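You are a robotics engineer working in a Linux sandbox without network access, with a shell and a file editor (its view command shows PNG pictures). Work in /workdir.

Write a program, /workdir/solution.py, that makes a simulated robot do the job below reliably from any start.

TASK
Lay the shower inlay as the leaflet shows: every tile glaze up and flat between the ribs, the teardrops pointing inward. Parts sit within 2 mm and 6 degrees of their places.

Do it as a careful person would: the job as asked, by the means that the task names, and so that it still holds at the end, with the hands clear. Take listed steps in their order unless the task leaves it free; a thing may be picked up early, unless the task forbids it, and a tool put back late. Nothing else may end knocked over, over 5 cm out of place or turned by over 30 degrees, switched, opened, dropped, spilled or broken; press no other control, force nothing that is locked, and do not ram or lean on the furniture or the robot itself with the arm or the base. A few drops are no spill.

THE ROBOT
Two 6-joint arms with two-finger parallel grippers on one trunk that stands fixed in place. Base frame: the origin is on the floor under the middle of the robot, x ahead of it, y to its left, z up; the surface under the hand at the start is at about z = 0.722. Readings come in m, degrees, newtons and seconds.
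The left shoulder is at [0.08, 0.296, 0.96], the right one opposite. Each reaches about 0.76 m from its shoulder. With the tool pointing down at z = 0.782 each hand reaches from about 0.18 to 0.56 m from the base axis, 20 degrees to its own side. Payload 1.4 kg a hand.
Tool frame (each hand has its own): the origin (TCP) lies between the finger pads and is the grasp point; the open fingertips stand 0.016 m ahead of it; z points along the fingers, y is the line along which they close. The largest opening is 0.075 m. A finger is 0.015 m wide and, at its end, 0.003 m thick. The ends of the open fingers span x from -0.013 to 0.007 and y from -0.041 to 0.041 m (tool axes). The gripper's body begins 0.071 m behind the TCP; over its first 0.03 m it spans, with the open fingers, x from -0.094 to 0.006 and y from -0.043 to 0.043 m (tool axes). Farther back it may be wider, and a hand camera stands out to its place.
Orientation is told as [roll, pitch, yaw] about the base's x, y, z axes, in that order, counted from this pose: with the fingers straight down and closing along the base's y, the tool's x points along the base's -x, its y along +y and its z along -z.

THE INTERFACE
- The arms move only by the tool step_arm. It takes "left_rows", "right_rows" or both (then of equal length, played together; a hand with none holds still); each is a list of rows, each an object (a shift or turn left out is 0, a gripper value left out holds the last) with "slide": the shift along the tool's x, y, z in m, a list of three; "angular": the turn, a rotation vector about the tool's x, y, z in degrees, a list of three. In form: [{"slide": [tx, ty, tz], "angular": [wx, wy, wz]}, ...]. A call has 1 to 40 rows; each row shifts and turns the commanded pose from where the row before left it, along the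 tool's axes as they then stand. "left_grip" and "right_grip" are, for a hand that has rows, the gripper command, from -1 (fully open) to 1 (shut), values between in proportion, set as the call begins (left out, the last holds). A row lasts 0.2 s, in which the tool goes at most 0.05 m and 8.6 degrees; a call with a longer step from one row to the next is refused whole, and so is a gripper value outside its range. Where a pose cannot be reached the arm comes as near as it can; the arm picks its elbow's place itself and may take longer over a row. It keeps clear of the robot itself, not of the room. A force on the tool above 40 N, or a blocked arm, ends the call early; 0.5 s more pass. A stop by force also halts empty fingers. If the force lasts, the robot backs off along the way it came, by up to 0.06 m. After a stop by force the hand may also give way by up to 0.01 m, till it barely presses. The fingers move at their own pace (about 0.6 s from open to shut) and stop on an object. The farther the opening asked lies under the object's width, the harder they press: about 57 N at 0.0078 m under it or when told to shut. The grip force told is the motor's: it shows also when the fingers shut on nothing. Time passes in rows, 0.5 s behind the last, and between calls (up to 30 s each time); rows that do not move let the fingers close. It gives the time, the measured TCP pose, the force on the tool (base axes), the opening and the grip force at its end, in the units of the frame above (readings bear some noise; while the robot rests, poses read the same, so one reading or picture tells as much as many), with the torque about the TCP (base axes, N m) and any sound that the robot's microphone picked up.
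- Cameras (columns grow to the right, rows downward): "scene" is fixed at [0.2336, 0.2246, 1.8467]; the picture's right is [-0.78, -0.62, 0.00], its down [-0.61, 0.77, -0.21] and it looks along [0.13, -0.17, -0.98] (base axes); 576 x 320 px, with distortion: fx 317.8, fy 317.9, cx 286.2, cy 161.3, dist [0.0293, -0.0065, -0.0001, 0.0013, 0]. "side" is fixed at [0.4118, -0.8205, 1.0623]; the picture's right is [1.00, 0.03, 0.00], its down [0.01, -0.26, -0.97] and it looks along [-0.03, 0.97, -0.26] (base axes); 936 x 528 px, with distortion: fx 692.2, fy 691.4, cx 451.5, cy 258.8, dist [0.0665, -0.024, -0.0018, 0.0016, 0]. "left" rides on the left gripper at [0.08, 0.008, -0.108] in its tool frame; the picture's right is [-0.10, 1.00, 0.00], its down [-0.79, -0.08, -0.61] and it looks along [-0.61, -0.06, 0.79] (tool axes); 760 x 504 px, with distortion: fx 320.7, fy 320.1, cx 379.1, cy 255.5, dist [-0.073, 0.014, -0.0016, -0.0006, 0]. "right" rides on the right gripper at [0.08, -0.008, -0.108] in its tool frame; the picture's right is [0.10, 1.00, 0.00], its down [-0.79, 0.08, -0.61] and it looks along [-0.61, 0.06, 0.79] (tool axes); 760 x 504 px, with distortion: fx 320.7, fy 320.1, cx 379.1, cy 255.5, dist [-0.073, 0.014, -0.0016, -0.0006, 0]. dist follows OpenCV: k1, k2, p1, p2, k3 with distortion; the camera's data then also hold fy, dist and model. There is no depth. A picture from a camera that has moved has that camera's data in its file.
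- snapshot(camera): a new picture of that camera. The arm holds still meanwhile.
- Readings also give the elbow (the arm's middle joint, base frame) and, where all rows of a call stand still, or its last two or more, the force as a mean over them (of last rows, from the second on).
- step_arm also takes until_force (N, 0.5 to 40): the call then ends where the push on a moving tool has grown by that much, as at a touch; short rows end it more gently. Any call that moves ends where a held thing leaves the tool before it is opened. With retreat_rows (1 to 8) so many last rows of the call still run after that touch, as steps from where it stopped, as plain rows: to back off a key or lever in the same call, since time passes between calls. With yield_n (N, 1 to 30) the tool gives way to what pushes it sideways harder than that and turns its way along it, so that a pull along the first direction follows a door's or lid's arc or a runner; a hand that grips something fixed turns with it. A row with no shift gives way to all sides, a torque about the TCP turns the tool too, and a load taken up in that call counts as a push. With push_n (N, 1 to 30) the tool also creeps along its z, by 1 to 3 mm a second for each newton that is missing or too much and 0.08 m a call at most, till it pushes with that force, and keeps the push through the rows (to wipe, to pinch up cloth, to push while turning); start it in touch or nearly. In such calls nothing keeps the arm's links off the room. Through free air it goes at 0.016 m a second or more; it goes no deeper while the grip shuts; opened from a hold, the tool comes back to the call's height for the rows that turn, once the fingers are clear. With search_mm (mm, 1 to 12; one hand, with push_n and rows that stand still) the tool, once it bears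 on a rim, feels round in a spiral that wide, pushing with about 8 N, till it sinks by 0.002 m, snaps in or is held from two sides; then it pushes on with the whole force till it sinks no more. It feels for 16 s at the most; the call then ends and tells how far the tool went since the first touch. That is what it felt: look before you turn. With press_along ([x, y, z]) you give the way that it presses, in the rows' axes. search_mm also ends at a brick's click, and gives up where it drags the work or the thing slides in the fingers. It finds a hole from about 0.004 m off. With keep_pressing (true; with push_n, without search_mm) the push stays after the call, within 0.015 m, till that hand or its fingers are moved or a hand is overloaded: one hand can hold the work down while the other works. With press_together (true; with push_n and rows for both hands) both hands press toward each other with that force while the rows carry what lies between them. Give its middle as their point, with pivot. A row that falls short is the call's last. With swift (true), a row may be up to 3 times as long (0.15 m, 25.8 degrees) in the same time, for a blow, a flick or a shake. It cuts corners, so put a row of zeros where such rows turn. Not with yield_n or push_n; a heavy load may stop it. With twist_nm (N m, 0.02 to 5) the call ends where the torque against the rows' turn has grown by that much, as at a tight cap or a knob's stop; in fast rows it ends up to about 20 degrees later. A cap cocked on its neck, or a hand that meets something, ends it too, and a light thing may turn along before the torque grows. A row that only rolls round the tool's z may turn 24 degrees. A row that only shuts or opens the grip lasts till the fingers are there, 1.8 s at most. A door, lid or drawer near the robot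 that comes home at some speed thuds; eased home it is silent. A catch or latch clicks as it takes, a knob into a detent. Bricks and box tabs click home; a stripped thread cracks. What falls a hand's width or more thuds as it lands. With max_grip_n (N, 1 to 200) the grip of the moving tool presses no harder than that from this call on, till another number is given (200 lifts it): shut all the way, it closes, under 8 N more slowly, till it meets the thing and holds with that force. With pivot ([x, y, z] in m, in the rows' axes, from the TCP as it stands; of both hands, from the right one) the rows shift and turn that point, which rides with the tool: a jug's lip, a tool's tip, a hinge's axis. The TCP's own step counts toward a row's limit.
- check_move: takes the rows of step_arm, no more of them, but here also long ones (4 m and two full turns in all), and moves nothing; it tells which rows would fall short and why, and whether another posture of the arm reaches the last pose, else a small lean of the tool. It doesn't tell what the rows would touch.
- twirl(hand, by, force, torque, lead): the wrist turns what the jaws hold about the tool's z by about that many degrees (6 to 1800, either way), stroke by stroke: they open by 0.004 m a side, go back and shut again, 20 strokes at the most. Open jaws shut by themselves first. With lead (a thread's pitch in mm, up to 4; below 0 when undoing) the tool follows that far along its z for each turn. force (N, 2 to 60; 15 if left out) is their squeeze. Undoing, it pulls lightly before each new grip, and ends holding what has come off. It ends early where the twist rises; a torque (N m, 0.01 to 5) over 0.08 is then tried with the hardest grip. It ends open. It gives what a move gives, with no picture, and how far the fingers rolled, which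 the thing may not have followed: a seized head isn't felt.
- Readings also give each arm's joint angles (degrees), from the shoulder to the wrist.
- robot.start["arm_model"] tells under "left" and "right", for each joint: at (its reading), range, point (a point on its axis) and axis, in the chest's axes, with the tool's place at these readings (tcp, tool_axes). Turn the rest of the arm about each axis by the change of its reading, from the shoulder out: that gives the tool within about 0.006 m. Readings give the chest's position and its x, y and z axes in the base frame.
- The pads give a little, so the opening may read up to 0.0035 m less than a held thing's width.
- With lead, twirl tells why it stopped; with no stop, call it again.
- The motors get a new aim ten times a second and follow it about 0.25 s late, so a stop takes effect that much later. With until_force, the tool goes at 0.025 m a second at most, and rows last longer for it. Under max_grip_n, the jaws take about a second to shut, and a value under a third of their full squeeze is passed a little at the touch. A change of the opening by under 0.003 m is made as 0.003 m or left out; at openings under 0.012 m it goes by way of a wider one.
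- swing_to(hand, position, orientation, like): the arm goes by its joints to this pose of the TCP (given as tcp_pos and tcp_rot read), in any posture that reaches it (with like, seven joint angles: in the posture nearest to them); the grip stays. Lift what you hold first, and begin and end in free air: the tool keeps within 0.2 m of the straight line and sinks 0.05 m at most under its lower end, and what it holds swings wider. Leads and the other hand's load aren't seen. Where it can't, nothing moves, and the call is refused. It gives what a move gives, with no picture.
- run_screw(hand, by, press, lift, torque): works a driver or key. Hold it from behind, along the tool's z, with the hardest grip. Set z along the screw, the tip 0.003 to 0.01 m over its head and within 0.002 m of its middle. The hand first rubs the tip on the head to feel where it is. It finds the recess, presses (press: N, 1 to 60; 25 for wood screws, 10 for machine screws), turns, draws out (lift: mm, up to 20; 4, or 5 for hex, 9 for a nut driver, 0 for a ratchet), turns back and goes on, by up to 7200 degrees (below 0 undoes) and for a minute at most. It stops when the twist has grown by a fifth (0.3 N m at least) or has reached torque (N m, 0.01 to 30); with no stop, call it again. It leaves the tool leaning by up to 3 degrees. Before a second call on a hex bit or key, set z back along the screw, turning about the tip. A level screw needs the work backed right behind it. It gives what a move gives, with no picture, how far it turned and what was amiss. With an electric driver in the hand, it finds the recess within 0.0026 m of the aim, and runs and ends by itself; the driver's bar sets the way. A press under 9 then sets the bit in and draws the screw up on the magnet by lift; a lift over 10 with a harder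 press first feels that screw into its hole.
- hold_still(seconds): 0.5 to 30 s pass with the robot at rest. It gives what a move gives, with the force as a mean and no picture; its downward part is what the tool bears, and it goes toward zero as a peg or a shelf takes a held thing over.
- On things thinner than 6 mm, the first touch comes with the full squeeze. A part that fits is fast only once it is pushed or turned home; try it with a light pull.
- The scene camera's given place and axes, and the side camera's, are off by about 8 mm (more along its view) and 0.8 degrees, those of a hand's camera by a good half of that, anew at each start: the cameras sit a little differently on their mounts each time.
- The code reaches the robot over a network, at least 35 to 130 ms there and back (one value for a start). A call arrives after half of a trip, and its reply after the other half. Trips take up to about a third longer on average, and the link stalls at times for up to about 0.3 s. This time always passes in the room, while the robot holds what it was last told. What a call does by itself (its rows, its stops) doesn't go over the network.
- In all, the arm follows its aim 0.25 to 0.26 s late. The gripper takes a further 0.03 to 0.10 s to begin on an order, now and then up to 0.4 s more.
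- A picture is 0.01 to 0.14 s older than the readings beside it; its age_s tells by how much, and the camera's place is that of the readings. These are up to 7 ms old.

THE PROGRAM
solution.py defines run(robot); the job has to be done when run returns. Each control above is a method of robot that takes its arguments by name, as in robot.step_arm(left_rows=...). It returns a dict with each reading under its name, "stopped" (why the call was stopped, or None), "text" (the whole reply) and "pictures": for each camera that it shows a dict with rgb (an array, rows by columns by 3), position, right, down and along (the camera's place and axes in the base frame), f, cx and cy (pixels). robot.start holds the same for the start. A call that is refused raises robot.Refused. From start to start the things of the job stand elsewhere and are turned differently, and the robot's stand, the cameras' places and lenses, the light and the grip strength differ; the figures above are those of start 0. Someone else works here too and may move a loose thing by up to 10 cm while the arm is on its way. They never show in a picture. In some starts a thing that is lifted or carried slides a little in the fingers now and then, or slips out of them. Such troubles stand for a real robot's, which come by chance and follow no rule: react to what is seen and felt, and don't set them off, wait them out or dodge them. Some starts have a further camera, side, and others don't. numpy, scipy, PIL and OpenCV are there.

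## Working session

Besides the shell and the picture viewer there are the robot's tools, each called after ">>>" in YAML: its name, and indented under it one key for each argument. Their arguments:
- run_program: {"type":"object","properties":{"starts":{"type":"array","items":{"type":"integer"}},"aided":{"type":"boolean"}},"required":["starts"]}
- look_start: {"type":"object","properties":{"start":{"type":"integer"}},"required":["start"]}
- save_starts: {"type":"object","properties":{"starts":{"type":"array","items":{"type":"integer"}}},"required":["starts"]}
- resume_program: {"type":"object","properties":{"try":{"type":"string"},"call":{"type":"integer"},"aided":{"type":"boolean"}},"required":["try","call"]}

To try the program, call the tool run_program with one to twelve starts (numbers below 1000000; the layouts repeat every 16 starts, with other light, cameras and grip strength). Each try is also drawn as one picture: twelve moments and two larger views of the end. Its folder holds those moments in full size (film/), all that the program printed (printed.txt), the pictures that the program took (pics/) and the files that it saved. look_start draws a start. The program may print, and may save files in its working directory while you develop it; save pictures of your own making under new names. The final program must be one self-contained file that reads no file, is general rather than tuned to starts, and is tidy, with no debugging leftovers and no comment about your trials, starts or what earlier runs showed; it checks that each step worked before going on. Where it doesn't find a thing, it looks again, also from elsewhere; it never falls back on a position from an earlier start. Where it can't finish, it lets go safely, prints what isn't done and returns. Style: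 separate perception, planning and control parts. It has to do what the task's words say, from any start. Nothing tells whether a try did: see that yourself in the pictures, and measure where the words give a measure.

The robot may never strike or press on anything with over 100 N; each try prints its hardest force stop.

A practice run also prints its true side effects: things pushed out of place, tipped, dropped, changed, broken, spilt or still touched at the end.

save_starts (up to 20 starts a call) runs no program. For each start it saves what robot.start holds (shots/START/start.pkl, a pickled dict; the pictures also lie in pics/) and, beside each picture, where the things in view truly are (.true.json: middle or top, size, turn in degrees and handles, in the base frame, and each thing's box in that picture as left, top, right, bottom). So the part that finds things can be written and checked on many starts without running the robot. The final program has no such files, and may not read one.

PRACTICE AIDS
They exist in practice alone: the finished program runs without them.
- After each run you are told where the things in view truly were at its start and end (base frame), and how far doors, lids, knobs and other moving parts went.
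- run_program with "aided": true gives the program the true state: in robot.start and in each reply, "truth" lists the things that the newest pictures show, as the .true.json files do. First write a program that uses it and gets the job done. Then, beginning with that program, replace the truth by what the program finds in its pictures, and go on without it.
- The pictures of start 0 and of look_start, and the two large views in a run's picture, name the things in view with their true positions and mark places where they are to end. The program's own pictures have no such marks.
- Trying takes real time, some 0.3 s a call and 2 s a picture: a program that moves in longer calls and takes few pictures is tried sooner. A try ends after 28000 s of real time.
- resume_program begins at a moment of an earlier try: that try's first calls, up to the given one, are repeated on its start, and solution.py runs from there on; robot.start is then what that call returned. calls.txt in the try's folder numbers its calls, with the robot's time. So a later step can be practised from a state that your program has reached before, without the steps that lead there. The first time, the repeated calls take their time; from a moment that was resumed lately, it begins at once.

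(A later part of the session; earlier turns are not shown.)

```bash
cd /workdir && cat src/65_plans.py
```

```text
# ======================================================================================
# Planning: grasps, transfers and drags
# ======================================================================================

DEPTHS = {"octagon": 5 * MM, "dot": 5 * MM, "strip": 6.5 * MM}
RELEASE = 5 * MM
LOWEST = 6 * MM
STRIP_ROLLS = np.array([0, 4, -4, 8, -8, 12, -12, 16, -16]) * DEG
# A fallen strip is let go tilted past its balance; this is its pose then, from the upright one.
RIGHTING = (shift(0, SIZES["strip"][1] / 2, MM) @ pose(attitude(0.0, 0.0, 58 * DEG))
            @ shift(0, SIZES["strip"][2] / 2))


def grasp_pose(shape, face, lean, offset, roll, opening, depth):
    """The hand in the tile's frame, with the part of the pads that touches centred on it."""
    _, width, height = SIZES[shape]
    bearing = depth * (1 / np.tan(max(21 * DEG + lean, 21 * DEG)) - np.tan(lean)) / 3
    bearing += 2 * MM * max(-lean / (21 * DEG), 0)
    sine, cosine = abs(np.sin(roll)), np.cos(roll)
    wanted = depth * (1 - cosine) + width / 2 * sine
    possible = (height - depth - (opening / 2 + 3 * MM) * sine - 1.2 * MM) / cosine
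    middle = flat(0, 0, 0, face * 2 * np.pi / SYMMETRY[shape]) @ shift(-offset - bearing, 0, height - depth)
    return middle @ pose(attitude(0.0, 0.0, roll)) @ pose(attitude(0.0, lean), (0, 0, -min(wanted, possible)))


class Grasps:
    """The ways to take a tile of one shape, by style, face and hold.

    The hold (lean and offset) lasts till the tile is set down. The style (roll, opening and
    depth) matters only for taking it, as the tile turns flush with the pads. After a steep
    roll or on a shallow grasp a strip does so only in part, which is too rough to lay it with.
    """

    def __init__(self, shape):
        width, depth = SIZES[shape][1], DEPTHS[shape]
        if shape == "strip":
            offsets = np.array([45, 60, 75, 90]) * MM
            styles = [(roll * DEG, width + play * MM, depth, (roll / 14) ** 2 + (13 - play) / 10)
                      for roll in (0, 8, -8, 15, -15, 21, -21, 26, -26) for play in (13, 9)]
            styles += [(roll * DEG, width + 13 * MM, 4 * MM, 5.0) for roll in (0, 10, -10, 20, -20)]
        else:
            offsets = [0.0]
            styles = [(0.0, width + play * MM, part * depth, (13 - play) / 12 + 5 * (1 - part))
                      for play in (13, 7) for part in (1, 0.65)]
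        holds = list(itertools.product(np.arange(-15, 41, 5) * DEG, offsets))
        self.poses = np.array([[[grasp_pose(shape, face, *hold, *style[:3]) for hold in holds]
                                for face in range(SYMMETRY[shape])] for style in styles])
        rolls, self.openings, depths, self.style_costs = np.array(styles).T
        self.rough = (np.abs(rolls) > 18 * DEG) | (depths < depth) & (shape == "strip")
        best, breadth = np.array((-5, 16) if shape == "strip" else (-12, 35)) * DEG
        leans, offsets = np.array(holds).T
        glaze_hidden = np.maximum(leans - 20 * DEG, 0) / (8 * DEG)
        self.hold_costs = ((leans - best) / breadth) ** 2 + (offsets / 0.08) ** 4 + glaze_hidden ** 2


GRASPS = {shape: Grasps(shape) for shape in SIZES}


def settled_grip(hand_pose, tile, grasp):
    """The tile's pose in the hand once the pads have centred it and turned it flush."""
    face = attitude(angles_of(grasp)[0])[:, 1]
    grip = invert(hand_pose) @ tile.pose
    normal = grip[:3, :3] @ face
    spot = grasp[:3, 3] - face * (grasp[:3, 3] @ face)
    edges = apply(grip, [[*(spot + side * face * tile.width / 2)[:2], tile.height] for side in (-1, 1)])
    turn = Rotation.from_rotvec(np.cross(normal, (0, 1, 0)) / np.sqrt(normal[1])).as_matrix()
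    grip = about(edges[edges[:, 2].argmin()], pose(turn)) @ grip
    grip[1, 3] = 0
    return grip


class Stage:
    """A pose on a tile's way down, and how near a point of the tile has to come to its place.

    The limits are in millimetres along, across, below and above, and in degrees of tilt and yaw.
    The leeway is the height over the pose that will do once the hand rests on something. A
    stage may begin with a push against a stop; while cornered, the point is not steered sideways.
    """

    def __init__(self, where, limits, point=(0, 0, 0), leeway=0.0, push=None):
        self.pose, self.point, self.leeway = where, shift(*point), leeway
        self.limits = np.array(limits) * [MM, MM, MM, MM, DEG, DEG]
        self.axes = attitude(angles_of(where)[0])
        self.push, self.cornered = push, False

    def astray(self, where, slack=1.0):
        miss = ((self.pose - where) @ self.point)[:3, 3] @ self.axes
        return norm(miss[:2] / self.limits[:2]) > slack

    def correction(self, where, slack, resting):
        """The change of pose that brings a tile nearer, or None if it is near enough."""
        here, limits = where @ self.point, self.limits * slack
        error = twist_between(here, self.pose @ self.point)
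        tilt, level = norm(error[:2]), -max(limits[3], self.leeway * resting) < error[5] < limits[2]
        if level and not self.astray(where, slack) and tilt < limits[4] and abs(error[2]) < limits[5]:
            return None
        error *= np.repeat((tilt > 0.55 * self.limits[4], 1, not self.cornered, not level), (2, 1, 2, 1))
        error *= np.where(np.abs(error) > np.repeat((DEG, 2 * MM), 3), 0.95, 0.7)
        return displace(here, error) @ invert(here)


def strip_stages(hand, goal, tray):
    """A strip's near end dips into the channel and is pushed into its corner; then it comes level.

    The more slanting the camera's sight of that end is, the farther from the corner it dips in.
    """
    end = np.sign(invert(hand.grip)[0, 3])
    inward = np.sign((invert(goal) @ tray.pose)[1, 3])
    rolled = goal @ pose(attitude(0.0, 0.0, STRIP_ROLLS))
    margins = hand.margin(raised(rolled, 0.02) @ invert(hand.grip))
    roll = STRIP_ROLLS[np.argmax(np.minimum(margins, 7 * DEG))]
    tip = np.array([end * hand.load.length / 2, 0, 0])
    sight = (invert(hand.grip) @ hand.mount)[:3, 3] - tip
    gap = 4 + 4 * np.clip(end * sight[0] / sight[2], 0, 1)

    def stage(height, back, aside, pitch, limits):
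        turn = about(tip, pose(attitude(0.0, -end * pitch * DEG) @ attitude(0.0, 0.0, roll)))
        lift = height * MM + hand.load.width / 2 * abs(np.sin(roll))
        where = goal @ shift(-end * back * MM, inward * aside * MM, lift) @ turn
        return Stage(where, limits, tip, RIM - 2.5 * MM - lift)

    hover = stage(13, gap, 1.3, 4, (2, 0.9, 1.5, 3, 1.4, 0.4))
    dip = stage(3.5, gap, 1.0, 4, (2.5, 1.4, 2.5, 1.5, 1.4, 0.5))
    home = stage(3, -0.7, -0.4, 3.5, (3.8, 2.2, 3.5, 2.5, 1.6, 0.35))
    level = stage(1.2, -0.7, -0.4, 0, (4.2, 2.4, 2.5, 1.6, 1.2, 0.5))
    home.push = goal[:3, :3] @ [end * (gap + 4), -inward * 4, 0] * MM
    home.cornered = level.cornered = True
    return [hover, dip, home, level]


def descent(hand, plan, world):
    """The stages by which the tile in a hand comes down to where it is let go."""
    tile = hand.load
    if plan.slot is None:
        if not tile.fallen:
            return [Stage(raised(plan.goal, 1.5 * MM), (4, 4, 1.5, 1.5, 2.5, 4), leeway=6 * MM)]
        far = plan.goal[:3, :3] @ [-np.sign(invert(hand.grip)[0, 3]), 0, 0]
        dipped = displace(plan.goal, np.r_[np.cross((0, 0, 1), far) * DEG, 0, 0, 2.5 * MM])
        return [Stage(dipped, (4, 4, 1.5, 1.5, 1, 4), leeway=6 * MM),
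                Stage(plan.goal, (12,) * 6, push=np.array([0, 0, -5 * MM]))]
    goal = turned_like(world.place_of(plan.slot), plan.goal, tile.symmetry)
    if tile.shape == "strip":
        return strip_stages(hand, goal, world.tray)
    heights = np.arange(LOWEST, 13 * MM, 0.25 * MM)
    hands = np.array([raised(goal, height) for height in heights]) @ invert(hand.grip)
    gaps = clearance(hands, hand_points(tile.width + RELEASE), world.obstacles())
    height = heights[np.argmax(np.minimum(gaps, 1.5 * MM))]
    return [Stage(raised(goal, 14 * MM), (1.5, 1.5, 2.5, 4, 1.8, 2)),
            Stage(raised(goal, height), (0.55, 0.55, 1.2, 2, 1.8, 1.2))]


def drag_spot(tile, along, direction):
    """Where to press on a tile so that it does not tip; a strip is drawn sideways by its back edge."""
    heading = direction @ tile.pose[:2, :2]
    if tile.shape != "strip":
        return np.r_[heading * (tile.width / 2 - 14 * MM), tile.height]
    hooked = abs(heading[1]) > 0.3
    return np.array([along, -np.sign(heading[1]) * hooked * (tile.width / 2 + 3 * MM), tile.height])


def dragged(tile, spot, step):
    """Where a tile comes when a fingertip that rests at a spot on it takes a small step."""
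    arm = tile.pose[:2, :2] @ spot[:2]
    turn = (arm[0] * step[1] - arm[1] * step[0]) / ((tile.length / 3.7) ** 2 + arm @ arm)
    return tile.twin(shift(*step) @ about(apply(tile.pose, spot), flat(0, 0, 0, turn)) @ tile.pose)


class Transfer:
    """A hand takes a tile by a grasp and sets it down at a goal, in a slot or on the table."""

    def __init__(self, cost=np.inf, hand=None, tile=None, grasp=None, opening=None, goal=None):
        self.cost, self.hand, self.tile = cost, hand, tile
        self.grasp, self.opening, self.goal = grasp, opening, goal
        self.slot = self.end = None


class Drag:
    """A hand presses its shut fingertips on a tile and draws it along a way."""

    def __init__(self, cost=np.inf, hand=None, tile=None, contact=None, way=None, press=None):
        self.cost, self.hand, self.tile = cost, hand, tile
        self.contact, self.way, self.press = contact, way, press
        self.slot, self.end = None, tile


def cheapest(plans):
    return min(plans, key=lambda plan: plan.cost, default=Transfer())


class Planner:
    """Chooses the next tile, the hand and the way, for the world as it is now."""

    EASY = 4.0
    DETOUR = 1.5

    def __init__(self, world, hands):
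        self.world, self.hands = world, hands
        self.random = np.random.default_rng(0)
        self.whim = 0.0

    def choose(self, slots):
        """The next thing to do toward filling these slots; its cost is infinite if there is none."""
        for slot in self.world.having("perched"):
            plan = self.nudge(slot)
            if np.isfinite(plan.cost):
                return plan
        stray, kinds = self.world.stray(), [slot.kind for slot in slots if slot.state == "empty"]
        tiles = [stray] if stray else [tile for tile in self.world.loose if tile.kind in kinds]
        slots = [slot for slot in self.world.having("empty") if slot.kind in [tile.kind for tile in tiles]]
        if not slots:
            return Transfer()
        places = [self.places(slot.kind, self.world.place_of(slot), stray) for slot in slots]
        table = [[self.transfer(tile, picks, *place)
                  if tile.kind == slot.kind and tile.kind in kinds and not tile.fallen
                  else Transfer() for slot, place in zip(slots, places)]
                 for tile, picks in zip(tiles, map(self.picks, tiles))]
        costs = np.array([[min(plan.cost, 50 + 50 * (tile.kind != slot.kind))
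                           + 0.3 * norm(tile.middle() - self.world.place_of(slot)[:3, 3])
                           + 10 * min(slot.failures, 3)
                           for slot, plan in zip(slots, row)] for tile, row in zip(tiles, table)])
        pairs = sorted(zip(*linear_sum_assignment(costs)), key=lambda pair: costs[pair])
        for i, j in pairs:
            plan = table[i][j]
            plan.slot = slots[j]
            if plan.cost > self.EASY and tiles[i].kind == slots[j].kind:
                plan = cheapest([plan, self.drag(tiles[i], places[j]), self.restage(tiles[i], places[j])])
            if np.isfinite(plan.cost):
                return plan
        return self.shove(stray) if stray else self.make_room(tiles[pairs[0][0]])

    def pose_costs(self, hand, hands, opening, obstacles, room):
        """What it costs to work at each pose: infinite out of reach or too near an obstacle."""
        costs = np.full(hands.shape[:-2], np.inf)
        chance = hand.arm.stretch(hands) < 0.03
        hands = hands[chance]
        if len(hands):
            readings = hand.calibration.to_read(hands)
            margin = np.minimum(hand.arm.margin(readings), hand.arm.margin(raised(readings, 0.04)) + 3 * DEG)
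            gap, trunk = clearance(hands, hand_points(opening), obstacles), trunk_clearance(readings)
            cost = (np.maximum(1 - margin / (20 * DEG), 0) ** 2 * 1.5 + np.maximum(0.02 - trunk, 0) * 100
                    + np.maximum(hand.arm.stretch(readings) / (4 * MM) + 3, 0) ** 2
                    + np.maximum(room + 2 * MM - gap, 0) / (4 * MM)
                    + self.whim * self.random.random(len(hands)))
            fits = (margin > 3 * DEG) & (gap > room) & (trunk > 3 * MM)
            fits &= jut(hands) < np.maximum(self.world.farthest(), hands[:, 0, 3] + 0.03)
            costs[chance] = np.where(fits, cost, np.inf)
        return costs

    def picks(self, tile, but=None, rough=False):
        """For each hand, by face and hold: the cost and the style of the best way to take a tile."""
        grasps, obstacles = GRASPS[tile.shape], self.world.obstacles(but or tile)
        results = []
        for hand in self.hands:
            costs = np.full(grasps.poses.shape[:3], np.inf)
            for opening in set(grasps.openings):
                styles = (grasps.openings == opening) & (rough | ~grasps.rough)
                hands = tile.pose @ grasps.poses[styles]
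                costs[styles] = self.pose_costs(hand, hands, opening, obstacles, 1.8 * MM)
                if not tile.on_table():
                    costs[styles] += self.pose_costs(hand, hands, tile.width, obstacles, MM) / 4
            costs += grasps.style_costs[:, None, None] + norm(tile.pose[:2, 3] - hand.arm.base[:2])
            results.append((costs.min(0), costs.argmin(0)))
        return results

    def places(self, kind, goal, but=None):
        """The goal and, for each hand, by face and hold: the cost of setting a tile down there."""
        shape, in_tray = SHAPES[kind], goal[2, 3] > FLOOR - MM
        rolls = STRIP_ROLLS if shape == "strip" and in_tray else np.zeros(1)
        above = raised(goal, (LOWEST + 2 * MM) * in_tray) @ pose(attitude(0.0, 0.0, rolls))
        hands, obstacles = above[:, None, None] @ GRASPS[shape].poses[0], self.world.obstacles(but)
        extra = (rolls[:, None, None] / (8 * DEG)) ** 2 + GRASPS[shape].hold_costs * (1 if in_tray else 0.1)
        return goal, [(self.pose_costs(hand, hands, SIZES[shape][1] + RELEASE, obstacles, MM) + extra).min(0)
                      for hand in self.hands]

    def transfer(self, tile, picks, goal, places):
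        """The best way, over both hands and the turns at which the tile looks the same."""
        grasps, count, plans = GRASPS[tile.shape], SYMMETRY[tile.shape], []
        for turn in range(tile.symmetry):
            turned = goal @ flat(0, 0, 0, turn * 2 * np.pi / count)
            swing = abs(angles_of(invert(tile.pose) @ turned)[0])
            for hand, (taking, styles), setting in zip(self.hands, picks, places):
                total = taking + np.roll(setting, -turn, axis=0) + 0.2 * swing
                index = np.unravel_index(total.argmin(), total.shape)
                style = styles[index]
                plans.append(Transfer(total[index], hand, tile, grasps.poses[style][index],
                                      grasps.openings[style], turned))
        return cheapest(plans)

    def free_places(self, tile):
        """Poses on the table beside the tray where the tile would have room, the nearest first."""
        centre, others = self.world.tray.pose[:2, 3], self.world.obstacles(tile)
        offsets = itertools.product(np.arange(-0.08, 0.17, 0.03), np.arange(-0.54, 0.55, 0.03))
        for point in centre + sorted(offsets, key=lambda offset: norm(np.array(offset))):
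            for yaw in np.arange(8 if tile.shape == "strip" or tile.kind == "blue" else 1) * 45 * DEG:
                there = Tile(tile.kind, flat(*point, TABLE, yaw))
                outline = there.footprint()
                if (outline[:, 0].min() > centre[0] - 0.12 and np.abs(outline[:, 1]).max() < 0.56
                        and all(gap_between(outline, other) > 0.02 for other, _ in others)):
                    yield there

    def restage(self, tile, place, away_from=None):
        """Carry a tile to a free place from which it is easier to lay."""
        picks, plans = self.picks(tile, rough=True), []
        if min(costs.min() for costs, _ in picks) == np.inf:
            return Transfer()
        spots = (there for there in self.free_places(tile)
                 if away_from is None or gap_between(there.footprint(), away_from.footprint()) > 0.08)
        for there in itertools.islice(spots, 240):
            goal = there.pose @ RIGHTING if tile.fallen else there.pose
            plan = self.transfer(tile, picks, *self.places(tile.kind, goal, tile))
            if np.isfinite(plan.cost):
                then = self.transfer(there, self.picks(there, tile), *place).cost
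                plan.cost += self.DETOUR + (then if tile.on_table() and not tile.fallen else min(then, 20))
                plan.end, plan.grasp = there, raised(plan.grasp, 1.2 * MM * tile.fallen)
                plans.append(plan)
            if len(plans) == 40:
                break
        return cheapest(plans)

    def aside(self, hand):
        """Set the tile in a hand down on the nearest free place that the hand reaches well."""
        tile, obstacles, plans = hand.load, self.world.obstacles(), []
        turns = pose(attitude(np.arange(8 if tile.shape != "strip" else 1) * 45 * DEG))
        for there in itertools.islice(self.free_places(tile), 400):
            goals = there.pose @ turns
            hands = raised(goals, 5 * MM) @ invert(hand.grip)
            costs = self.pose_costs(hand, hands, tile.width + RELEASE, obstacles, MM)
            goal = goals[costs.argmin()]
            plans.append(Transfer(costs.min() + 3 * norm((goal - tile.pose)[:2, 3]), hand, tile, goal=goal))
            plans[-1].end = tile.twin(goal)
        return cheapest(plans)

    def make_room(self, stuck):
        """Carry off the nearest neighbour of a tile that can be neither taken nor dragged."""
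        others = [tile for tile in self.world.loose if tile is not stuck]
        for tile in sorted(others, key=lambda tile: gap_between(tile.footprint(), stuck.footprint()))[:4]:
            slots = [slot for slot in self.world.slots if slot.kind == tile.kind]
            slot = min(slots, key=lambda slot: slot.state != "empty")
            plan = self.restage(tile, self.places(tile.kind, self.world.place_of(slot)), stuck)
            if np.isfinite(plan.cost):
                return plan
        return Transfer()

    def contact(self, tile, spot, way):
        """The best drag with the fingertips at this spot of a tile, by the hand's poses alone."""
        options = range(-105, 106, 15), range(-10, 31, 10), (0, 15, -15, 30, -30, 40, -40, 48, -48, 55, -55)
        yaws, leans, rolls = np.array(list(itertools.product(*options))).T * DEG
        point, obstacles, plans = apply(tile.pose, spot), self.world.obstacles(tile), []
        press = (7 if abs(spot[1]) > tile.width / 2 else 4) * MM
        for hand in self.hands:
            out = point[:2] - hand.arm.base[:2]
            turns = attitude(np.arctan2(out[1], out[0]) + yaws, leans, rolls)
            lowest = np.outer(-np.sign(rolls), [0, 2.7 * MM, 0])
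            hands = pose(turns, point - np.einsum("nij,nj->ni", turns, lowest))
            costs = (leans ** 2 + rolls ** 2) * 1.5 + 0.1 * np.abs(yaws) + norm(out)
            for there in (hands, shift(*way) @ hands):
                costs += self.pose_costs(hand, raised(there, 4 * MM), 0, obstacles, 2 * MM) / 2
            plans.append(Drag(costs.min(), hand, tile, hands[costs.argmin()], way, press))
        return cheapest(plans)

    def nudge(self, slot):
        """Draw a tile that has come to rest on a rib into its pocket, by a spot that has far to go."""
        tile = slot.tile
        spots = circle(0.2, 16) * [tile.length, tile.width]
        points = carry_outline(tile.pose, spots)
        ways = carry_outline(self.world.place_of(slot), spots) - points
        best = np.argmax(norm(ways) - 0.2 * ((points - tile.pose[:2, 3]) * unit(ways)).sum(1))
        plan = self.contact(tile, np.r_[spots[best], tile.height], ways[best] + 2 * MM * unit(ways[best]))
        sink = apply(tile.pose, (*spots[best], tile.height))[2] - FLOOR - tile.height
        plan.slot, plan.press = slot, np.clip(sink, 2 * MM, 5 * MM) + (2 + slot.nudges) * MM
        return plan

    def shove(self, tile):
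        """Draw a tile that cannot be taken where it lies some way, best onto what it leans on."""
        plans = []
        for direction in circle(1, 12):
            spot = drag_spot(tile, self.random.uniform(-0.04, 0.04), direction)
            plan = self.contact(tile, spot, 0.02 * direction)
            plan.cost += 6 * np.clip(direction @ tile.pose[:2, 2], -0.2, 0.2) + 4 * self.random.random()
            plans.append(plan)
        return cheapest(plans)

    def shortfall(self, tile):
        """By about how far a tile lies beyond an easy grasp."""
        spots = apply(tile.pose, np.outer(np.linspace(-1, 1, 5) * (tile.length - tile.width) / 3, (1, 0, 0)))
        outs = np.array([spots[:, :2] - hand.arm.base[:2] for hand in self.hands])
        return (norm(outs) - 0.56 - 0.04 * np.abs(unit(outs) @ tile.pose[:2, 0])).min()

    def slides(self, tile, spot, direction):
        """The ways that a tile can be dragged in this direction, each with where it ends."""
        centre = self.world.tray.pose[0, 3]
        others = [(other, min(gap_between(tile.footprint(), other), 6 * MM))
                  for other, _ in self.world.obstacles(tile)]
        start, ends = tile.footprint(), []
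        for count in range(1, 10):
            tile = dragged(tile, spot, 0.01 * direction)
            outline = tile.footprint()
            if (outline[:, 0].min() < min(start[:, 0].min(), centre - 0.12)
                    or outline[:, 0].max() > max(start[:, 0].max() + 0.012, centre + 0.22)
                    or np.abs(outline[:, 1]).max() > max(np.abs(start[:, 1]).max(), 0.47)
                    or any(gap_between(outline, other) < least for other, least in others)):
                break
            ends.append((0.01 * count * direction, tile))
        return ends[::-2]

    def drag(self, tile, place):
        """Drag a tile to where it is easier to take, or at least nearer."""
        options, now = [], self.shortfall(tile)
        alongs = np.array([-100, -55, 0, 55, 100]) * MM if tile.shape == "strip" else [0]
        for along, direction in itertools.product(alongs if tile.on_table() else [], circle(1, 12)):
            spot = drag_spot(tile, along, direction)
            for way, there in self.slides(tile, spot, direction):
                if self.shortfall(there) < max(now - 8 * MM, 0):
                    options.append((self.shortfall(there), spot, way, there))
        plans = []
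        for short, spot, way, there in sorted(options, key=lambda option: option[0])[:80]:
            plan = self.contact(tile, spot, way)
            if np.isfinite(plan.cost):
                plan.end, then = there, self.transfer(there, self.picks(there, tile), *place).cost
                plan.cost = (2 * self.DETOUR + 0.3 * plan.cost + 5 * norm(way) + 20 * tile.fallen
                             + min(then, 20 + 100 * max(short, 0)))
                plans.append(plan)
        return cheapest(plans)

    def viewpoint(self, hand, point, distance, yaw, slant=0.0):
        return viewpoint(hand, point, distance, yaw, slant, self.world.farthest())

    def lookout(self):
        """A hand and a pose that show the part of the table that is known least."""
        point = self.world.least_known()
        hand = min(self.hands, key=lambda hand: norm(point[:2] - hand.arm.base[:2]) + 0.08 * hand.parked)
        out = point[:2] - hand.arm.base[:2]
        yaw = np.arctan2(out[1], out[0]) + self.random.uniform(-70, 70) * DEG
        distance = self.random.uniform(0.2, 0.26) if self.world.handled else 0.29
        return hand, self.viewpoint(hand, point, distance, yaw)
```

```bash
cd /workdir && cat src/70_hand.py src/80_skills.py src/60_paths.py
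```

```text
# ======================================================================================
# Control: one hand
# ======================================================================================

class Hand:
    """Moves a hand to true poses, works its fingers and takes its pictures."""

    SHORT = ("out of reach", "would meet")

    def __init__(self, robot, side):
        self.robot, self.side = robot, side
        self.sign = 1 if side == "left" else -1
        self.arm = Arm(robot.start, side)
        self.wait()
        self.aim = self.reading()
        self.calibration = Calibration(self.arm, self.aim)
        self.mount = self.nominal_mount = invert(self.aim) @ camera_pose(self._picture())
        self.load = self.grip = None
        self.parked = self.grip_seen = False
        self.free_lag = 0.0

    def _read(self, name):
        return self.reply[f"{self.side}_{name}"]

    def reading(self):
        turn = Rotation.from_euler("xyz", self._read("tcp_rot"), degrees=True).as_matrix()
        return pose(turn @ HAND_IN_TOOL[:3, :3], self._read("tcp_pos")) @ HAND_IN_TOOL

    def opening(self):
        return self._read("gripper_width")

    def holds(self, tile):
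        return abs(self.opening() - tile.width + MM) < 3.8 * MM

    def where(self):
        return self.calibration.true(self.calibration.reading)

    def lag(self):
        """The way from the commanded position to where the hand has stayed."""
        return (self.calibration.reading - self.aim)[:3, 3]

    def rests(self, depth=3 * MM):
        return self.lag()[2] > self.free_lag + depth

    def blocked(self):
        return bool(self.reply.get("stopped")) or self.rests(6 * MM) or norm(self.lag()[:2]) > 10 * MM

    def margin(self, hands):
        return self.arm.margin(self.calibration.to_read(hands))

    def _play(self, aims, **options):
        """Run the commanded pose through these poses; False if the call ended early."""
        for first in range(0, len(aims), 40):
            chain = np.array([self.aim, *aims[first:first + 40]]) @ invert(HAND_IN_TOOL)
            rows = [{"slide": step[:3, 3].tolist(),
                     "angular": Rotation.from_matrix(step[:3, :3]).as_rotvec(degrees=True).tolist()}
                    for step in invert(chain[:-1]) @ chain[1:]]
            try:
                self.reply = self.robot.step_arm(**{self.side + "_rows": rows}, **options)
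            except self.robot.Refused as refusal:
                raise Trouble(f"a move was refused: {refusal}") from refusal
            self.calibration.moved(self.reading())
            if self.reply["stopped"] or any(words in self.reply["text"] for words in self.SHORT):
                self.aim = self.reading()
                return False
            self.aim = chain[-1] @ HAND_IN_TOOL
        return True

    def move(self, *waypoints, pace=0.035, **options):
        """Go through true poses, at most pace metres a row."""
        legs = zip((self.where(), *waypoints), waypoints)
        path = [aim for leg in legs for aim in route(self, *leg, pace)]
        lag = twist_between(self.calibration.reading, self.aim)
        fade = np.minimum(np.arange(1, len(path) + 1) / 2, 1)
        aims = [displace(aim, lag * (1 - part)) for aim, part in zip(path, fade)]
        stretched = self.arm.joints(aims[-1])[2] < 30 * DEG
        arrived = self._play(aims + aims[-1:] * (6 if stretched else 1), **options)
        self.parked, self.free_lag = False, self.lag()[2]
        return arrived

    def adjust(self, twist, rest=0, **options):
        """Add a small twist to the commanded pose, which keeps what the joints lag behind it."""
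        rows = int(max(norm(twist[3:]) / (4 * MM), norm(twist[:3]) / (2 * DEG))) + 1
        aims = [self.arm.nearest(displace(self.aim, twist * (k + 1) / rows)) for k in range(rows)]
        return self._play(aims + aims[-1:] * rest, **options)

    def glide(self, way):
        """Shift the hand slowly, keeping whatever it presses with."""
        start, end = self.calibration.to_read(np.array([self.where(), shift(*way) @ self.where()]))
        return self.adjust(twist_between(start, end), rest=2)

    def push(self, way):
        """Glide this way without weighing on anything, till the hand lags as it does against a stop."""
        if self.rests(1.5 * MM):
            self.glide([0, 0, self.lag()[2] - self.free_lag + MM])
        self.glide(way)
        for _ in range(3):
            if self.lag() @ unit(way) > -3 * MM:
                self.glide(2.5 * MM * unit(way))

    def set_opening(self, opening, **options):
        grip = float(np.clip(1 - 2 * opening / WIDEST, -1, 1))
        return self._play([self.aim], **{self.side + "_grip": grip}, **options)

    def wait(self):
        self.reply = self.robot.hold_still(seconds=1.5)

    def clock(self):
        return self.reply["t"]

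    def _picture(self):
        return self.robot.snapshot(camera=self.side)["pictures"][self.side]

    def view(self):
        picture = self._picture()
        self.calibration.moved(camera_pose(picture) @ invert(self.nominal_mount))
        return View(picture, self.where(), self.calibration.uncertainty(), self.mount, self.opening())


# ======================================================================================
# Control: taking, setting down and dragging tiles
# ======================================================================================

class Worker:
    """The skills of the two hands, each steered by its camera."""

    SQUEEZE = {"octagon": 25, "dot": 20, "strip": 45}
    CRUISE = TABLE + 50 * MM

    def __init__(self, world, hands):
        self.world, self.hands = world, hands

    def active(self):
        return min(self.hands, key=lambda hand: hand.parked)

    def park(self, hand):
        if not hand.parked:
            self.cross(hand, flat(0.33, hand.sign * 0.44, 0.90, hand.sign * 0.3))
            hand.parked = True

    def travel(self, hand, *stops, pace=0.035):
        for other in self.hands:
            if other is not hand:
                self.park(other)
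        self.cross(hand, *stops, pace=pace)

    def cross(self, hand, *stops, pace=0.035):
        """Rise clear of the tiles, cross over and come down."""
        level = self.CRUISE + 0.015 * bool(hand.load and hand.load.shape == "strip")
        way = [hand.where(), *stops]
        way = [raised(where, max(level - where[2, 3], 0)) for where in way] + [stops[-1]]
        legs = zip([hand.where()] + way, way)
        way = [end for start, end in legs if norm(twist_between(start, end)) > 2 * MM]
        if way and not hand.move(*way, pace=pace):
            raise Trouble(f"the {hand.side} hand did not get there")

    def approach(self, hand, tile, where):
        """Come above a pose given in the tile's frame; gives the tile as it is found there, and the view."""
        self.travel(hand, raised(tile.pose @ where, 45 * MM))
        view = self.world.look(hand, search=True)
        if tile in self.world.laid():
            return tile, view
        found = self.world.nearest(tile, 12 * MM)
        if found is None or found.score < 0.55:
            self.world.lose(found or tile)
            raise Trouble("the tile is not where it was")
        found.pose = turned_like(found.pose, tile.pose, tile.symmetry)
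        if abs(angles_of(invert(found.pose) @ tile.pose)[0]) > 10 * DEG:
            raise Trouble("the tile has turned")
        return found, view

    def close_in(self, hand, tile, where, tolerance):
        """Bring the hand to a pose given in the tile's frame, picture by picture."""
        for attempt in range(6):
            view = self.world.look(hand)
            if tile in self.world.loose and tile.score < 0.45:
                raise Trouble("the tile is not where it was")
            error = twist_between(view.hand, tile.pose @ where)
            slack = 1 + 0.15 * attempt
            if (norm(error[3:5]) < tolerance * slack and abs(error[5]) < 1.0 * MM * slack
                    and norm(error[:3]) < 1.8 * DEG * slack or attempt == 5 or hand.blocked()):
                break
            hand.adjust(error * (1 if norm(error[3:]) > 3 * MM else 0.7), rest=1)
        if norm(error[3:5]) > 6 * MM or abs(error[5]) > 4.5 * MM:
            raise Trouble("the fingers did not come to the tile")

    def take(self, plan):
        hand = plan.hand
        hand.set_opening(plan.opening)
        tile, view = self.approach(hand, plan.tile, plan.grasp)
        slide = slide_to_end(view, tile) if tile.shape == "strip" and not tile.fallen else 0.0
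        if slide is None:
            self.world.lose(tile)
            raise Trouble("neither end of the strip shows")
        tile.pose = tile.pose @ shift(slide)
        grasp = tile.pose @ plan.grasp
        if abs(slide) > 12 * MM or hand.margin(grasp) < 0:
            raise Trouble("the grasp has to be chosen anew")
        hand.move(raised(grasp, tile.top() - grasp[2, 3] + 6 * MM), pace=0.02)
        self.close_in(hand, tile, plan.grasp, 1.8 * MM)
        hand.set_opening(0, max_grip_n=self.SQUEEZE[tile.shape])
        self.world.handled.add(tile.kind)
        if not hand.holds(tile):
            if hand.opening() < 3 * MM and tile.shape == "dot" and tile.on_table():
                self.world.mirages.append(tile.middle())
            hand.set_opening(plan.opening)
            self.world.lose(tile)
            raise Trouble("the fingers missed the tile")
        self.world.loose.remove(tile)
        hand.load, hand.grip = tile, settled_grip(hand.where(), tile, plan.grasp)
        tile.in_hand, tile.spread, hand.grip_seen = True, None, False

    def watch_load(self, hand):
        """Look at the tile in the fingers; True if the hand's pose is known from the picture."""
        view = self.world.look(hand)
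        if not hand.holds(hand.load):
            raise Trouble("the tile has left the fingers")
        return view.sure

    def steer(self, hand, stage, by_sight):
        """Bring the held tile to a stage of its way down, picture by picture."""
        if stage.push is not None:
            hand.push(stage.push)
            self.watch_load(hand)
        for attempt in range(11):
            if stage.cornered and stage.astray(hand.load.pose):
                return False
            change = stage.correction(hand.load.pose, 1 + 0.06 * attempt, hand.rests())
            if change is None or attempt == 10 or hand.blocked():
                return change is None or not by_sight
            where = hand.load.pose @ invert(hand.grip)
            hand.adjust(twist_between(where, change @ where), rest=1)
            if not self.watch_load(hand) and by_sight:
                return False

    def set_down(self, plan):
        hand, tile, by_sight = plan.hand, plan.hand.load, plan.slot is not None
        above = raised(descent(hand, plan, self.world)[0].pose, 10 * MM) @ invert(hand.grip)
        inward = (self.world.tray.pose - hand.where())[:2, 3]
        detour = [shift(*0.7 * inward) @ hand.where()] * int(tile.shape == "strip" and inward[0] < -0.12)
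        self.travel(hand, *detour, above, pace=0.025)
        if not ((self.watch_load(hand) or not by_sight)
                and all(self.steer(hand, stage, by_sight) for stage in descent(hand, plan, self.world))):
            hand.move(raised(hand.where(), 14 * MM), pace=0.01)
            raise Trouble("the tile did not come to its place")
        self.release(hand)
        self.withdraw(hand)

    def release(self, hand):
        hand.set_opening(hand.opening() + 3.3 * MM if hand.load.fallen else hand.load.width + RELEASE)
        hand.load = None

    def withdraw(self, hand):
        """Draw the fingers back, upward and along their pads."""
        where = hand.where()
        back = unit(np.array([0, 0, 1]) - where[2, 1] * where[:3, 1])
        hand.move(shift(*35 * MM * back) @ where, pace=0.015)

    def let_go(self, hand):
        """After a mishap: lower whatever is still held till it touches, and come clear."""
        if hand.load:
            if hand.opening() > 5 * MM:
                hand.adjust(np.r_[0, 0, 0, 0, 0, TABLE - hand.where()[2, 3]], until_force=8)
            self.world.mislay(hand.load.kind, apply(hand.where(), hand.grip[:3, 3]))
            self.release(hand)
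        if hand.where()[2, 3] < self.CRUISE - 10 * MM:
            self.withdraw(hand)

    def drag(self, plan):
        hand = plan.hand
        hand.set_opening(0, max_grip_n=10)
        where = invert(plan.tile.pose) @ plan.contact
        tile, _ = self.approach(hand, plan.tile, where)
        hover = invert(tile.pose) @ raised(tile.pose @ where, 4 * MM)
        hand.move(raised(tile.pose @ hover, 4 * MM), pace=0.02)
        self.close_in(hand, tile, hover, 1.2 * MM)
        self.world.handled.add(tile.kind)
        gap = (hand.where() - tile.pose @ where)[2, 3]
        hand.glide([0, 0, -gap - plan.press])
        hand.glide([*(plan.way + 8 * MM * unit(plan.way)), 0])
        hand.glide([*-6 * MM * unit(plan.way) * (tile.shape == "strip"), plan.press + 8 * MM])
        hand.move(raised(hand.where(), 30 * MM), pace=0.015)
        return tile


# ======================================================================================
# Planning: ways and viewpoints
# ======================================================================================

def polar(hand, where):
    """A pose as heading, distance and height of the fingertips, and yaw, lean and roll."""
    out = where[:2, 3] - hand.arm.base[:2]
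    heading = np.arctan2(out[1], out[0])
    yaw, lean, roll = angles_of(where)
    return np.array([heading, norm(out), where[2, 3], wrap(yaw - heading), lean, roll])


def from_polar(hand, values):
    heading, distance, height, yaw, lean, roll = np.moveaxis(np.asarray(values), -1, 0)
    x, y = hand.arm.base[:2]
    position = np.stack([x + distance * np.cos(heading), y + distance * np.sin(heading), height], -1)
    return pose(attitude(heading + yaw, lean, roll), position)


def route(hand, start, end, pace):
    """Poses to ask for on a way round the shoulder, drawn in where the arm would not reach."""
    first, last = polar(hand, start), polar(hand, end)
    part = np.linspace(0, 1, 41)[:, None]
    path = hand.calibration.to_read(from_polar(hand, first + part * (last - first)))
    room = trunk_clearance(path)
    path[:, 0, 3] += np.maximum(np.minimum(np.interp(part[:, 0], (0, 1), room[[0, -1]]), 0.02) - room, 0)
    margins = np.clip(hand.arm.margin(path[[0, -1]]), 0, 6 * DEG)
    bulge = 25 * DEG * np.sin(np.pi * part) * min(norm((end - start)[:2, 3]) / 0.2, 1)
    bend = np.minimum(np.interp(part, (0, 1), hand.arm.joints(path[[0, -1]])[:, 2]) + bulge, 45 * DEG)
    path = hand.arm.nearest(path, np.interp(part, (0, 1), margins), bend)
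    steps = np.array([twist_between(*pair) for pair in zip(path, path[1:])])
    swing = np.abs(np.diff(hand.arm.joints(path)[:, :4], axis=0)).max(1)
    rows = np.max([norm(steps[:, 3:]) / pace, norm(steps[:, :3]) / (7.5 * DEG), swing / (5 * DEG)], axis=0)
    length = np.r_[0, np.cumsum(rows)]
    count = int(1.5 * length[-1]) + 2
    time = np.arange(1, count + 1) / count
    index = np.interp(time * time * (3 - 2 * time) * length[-1], length, np.arange(41))
    whole = np.minimum(index.astype(int), 39)
    return [displace(path[k], steps[k] * (i - k)) for i, k in zip(index, whole)]


def viewpoint(hand, point, distance, yaw, slant, farthest):
    """A pose within reach that shows the point clear of the fingers, from about this yaw and slant."""
    options = np.array(list(itertools.product(
        np.arange(-180, 180, 15), np.arange(-20, 51, 10), np.arange(-30, 31, 10)))) * DEG
    turns = attitude(yaw + options[:, 0], *options[:, 1:].T)
    gaze = np.array([np.sin(15 * DEG), 0, -np.cos(15 * DEG)])
    hands = pose(turns, point - turns @ (hand.mount[:3, 3] + distance * gaze))
    hands[:, 0, 3] -= np.maximum(jut(hands) - farthest, 0)
    sights = unit(point - (hands @ hand.mount)[:, :3, 3])
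    wanted = attitude(yaw) @ [np.sin(slant), 0, -np.cos(slant)]
    readings = hand.calibration.to_read(hands)
    cost = sum(np.arccos(np.minimum((sights * way).sum(1), 1)) for way in (wanted, turns @ gaze))
    cost += 0.25 * np.abs(options[:, 0]) + 0.8 * np.abs(options[:, 1] - 0.6 * slant)
    cost += 30 * np.maximum(8 * DEG - hand.arm.margin(readings), 0)
    cost += 100 * np.maximum(TABLE + 0.05 - hands[:, 2, 3], 0)
    cost += 100 * np.maximum(0.015 - trunk_clearance(readings), 0)
    return hands[cost.argmin()]


def trunk_clearance(readings):
    """How far the balls round the gripper and its camera stay from the beam that bears the arms."""
    balls = np.array([[-79, 0, 137, 26], [28, 0, 78, 70], [83, 34, 77, 34], [83, -34, 77, 34]]) * MM
    centres = balls[:, :3] @ readings[..., :3, :3].swapaxes(-1, -2) + readings[..., None, :3, 3]
    beyond = np.abs(centres) - BEAM
    return (norm(np.maximum(beyond, 0)) + np.minimum(beyond.max(-1), 0) - balls[:, 3]).min(-1)


def hand_points(opening):
    """Points on the outside of the fingers, and on the lower corners of the body and camera."""
    finger = np.array([[-1.3, 2.7, 0], [0, 0, 0], [6.5, 3, 2.5], [13, 0, 5], [13, 3.5, 5],
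                       [-1.3, 4.4, 10], [8, 4.4, 10], [17.5, 4.4, 10], [17.5, 0, 10],
                       [-1.3, 6, 20], [12, 6, 20], [26.5, 6, 20], [-1.3, 7.6, 29],
                       [34.5, 7.6, 29], [49.5, 14, 46], [-1.5, 23, 66], [50, 23, 66],
                       [0, 46, 76], [25, 46, 76], [50, 46, 76]]) * MM + [0, opening / 2, 0]
    body = np.array([[-1, 43, 85], [50, 43, 85], [99, 43, 85], [99, 0, 85],
                     [-92, 25, 108], [-92, 0, 108]]) * MM
    half = np.r_[finger, body]
    return np.r_[half, half * [1, -1, 1]]


def clearance(hands, points, obstacles):
    """The least distance, roughly, from these points of each hand to the table or an obstacle."""
    points = points @ hands[..., :3, :3].swapaxes(-1, -2) + hands[..., None, :3, 3]
    least = points[..., 2] - TABLE + MM
    low = least < 0.06
    near, gaps = points[low], least[low]
    first, last = near[:, :2].min(0, initial=9) - 0.01, near[:, :2].max(0, initial=-9) + 0.01
    for outline, top in obstacles:
        if (outline.max(0) > first).all() and (outline.min(0) < last).all():
            gaps = np.minimum(gaps, np.maximum(-depth_inside(outline, near[:, :2]), near[:, 2] - top))
    least[low] = gaps
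    return least.min(-1)


def jut(hands):
    """How far ahead the gripper comes, measured along the slope of the leaflet behind the tiles."""
    parts = np.array([[0, 0, 0], [99, 43, 85], [99, -43, 85], [0, 43, 85], [0, -43, 85], [-92, 0, 108]]) * MM
    points = parts @ hands[..., :3, :3].swapaxes(-1, -2) + hands[..., None, :3, 3]
    return (points[..., 0] - 0.55 * (points[..., 2] - TABLE)).max(-1)
```

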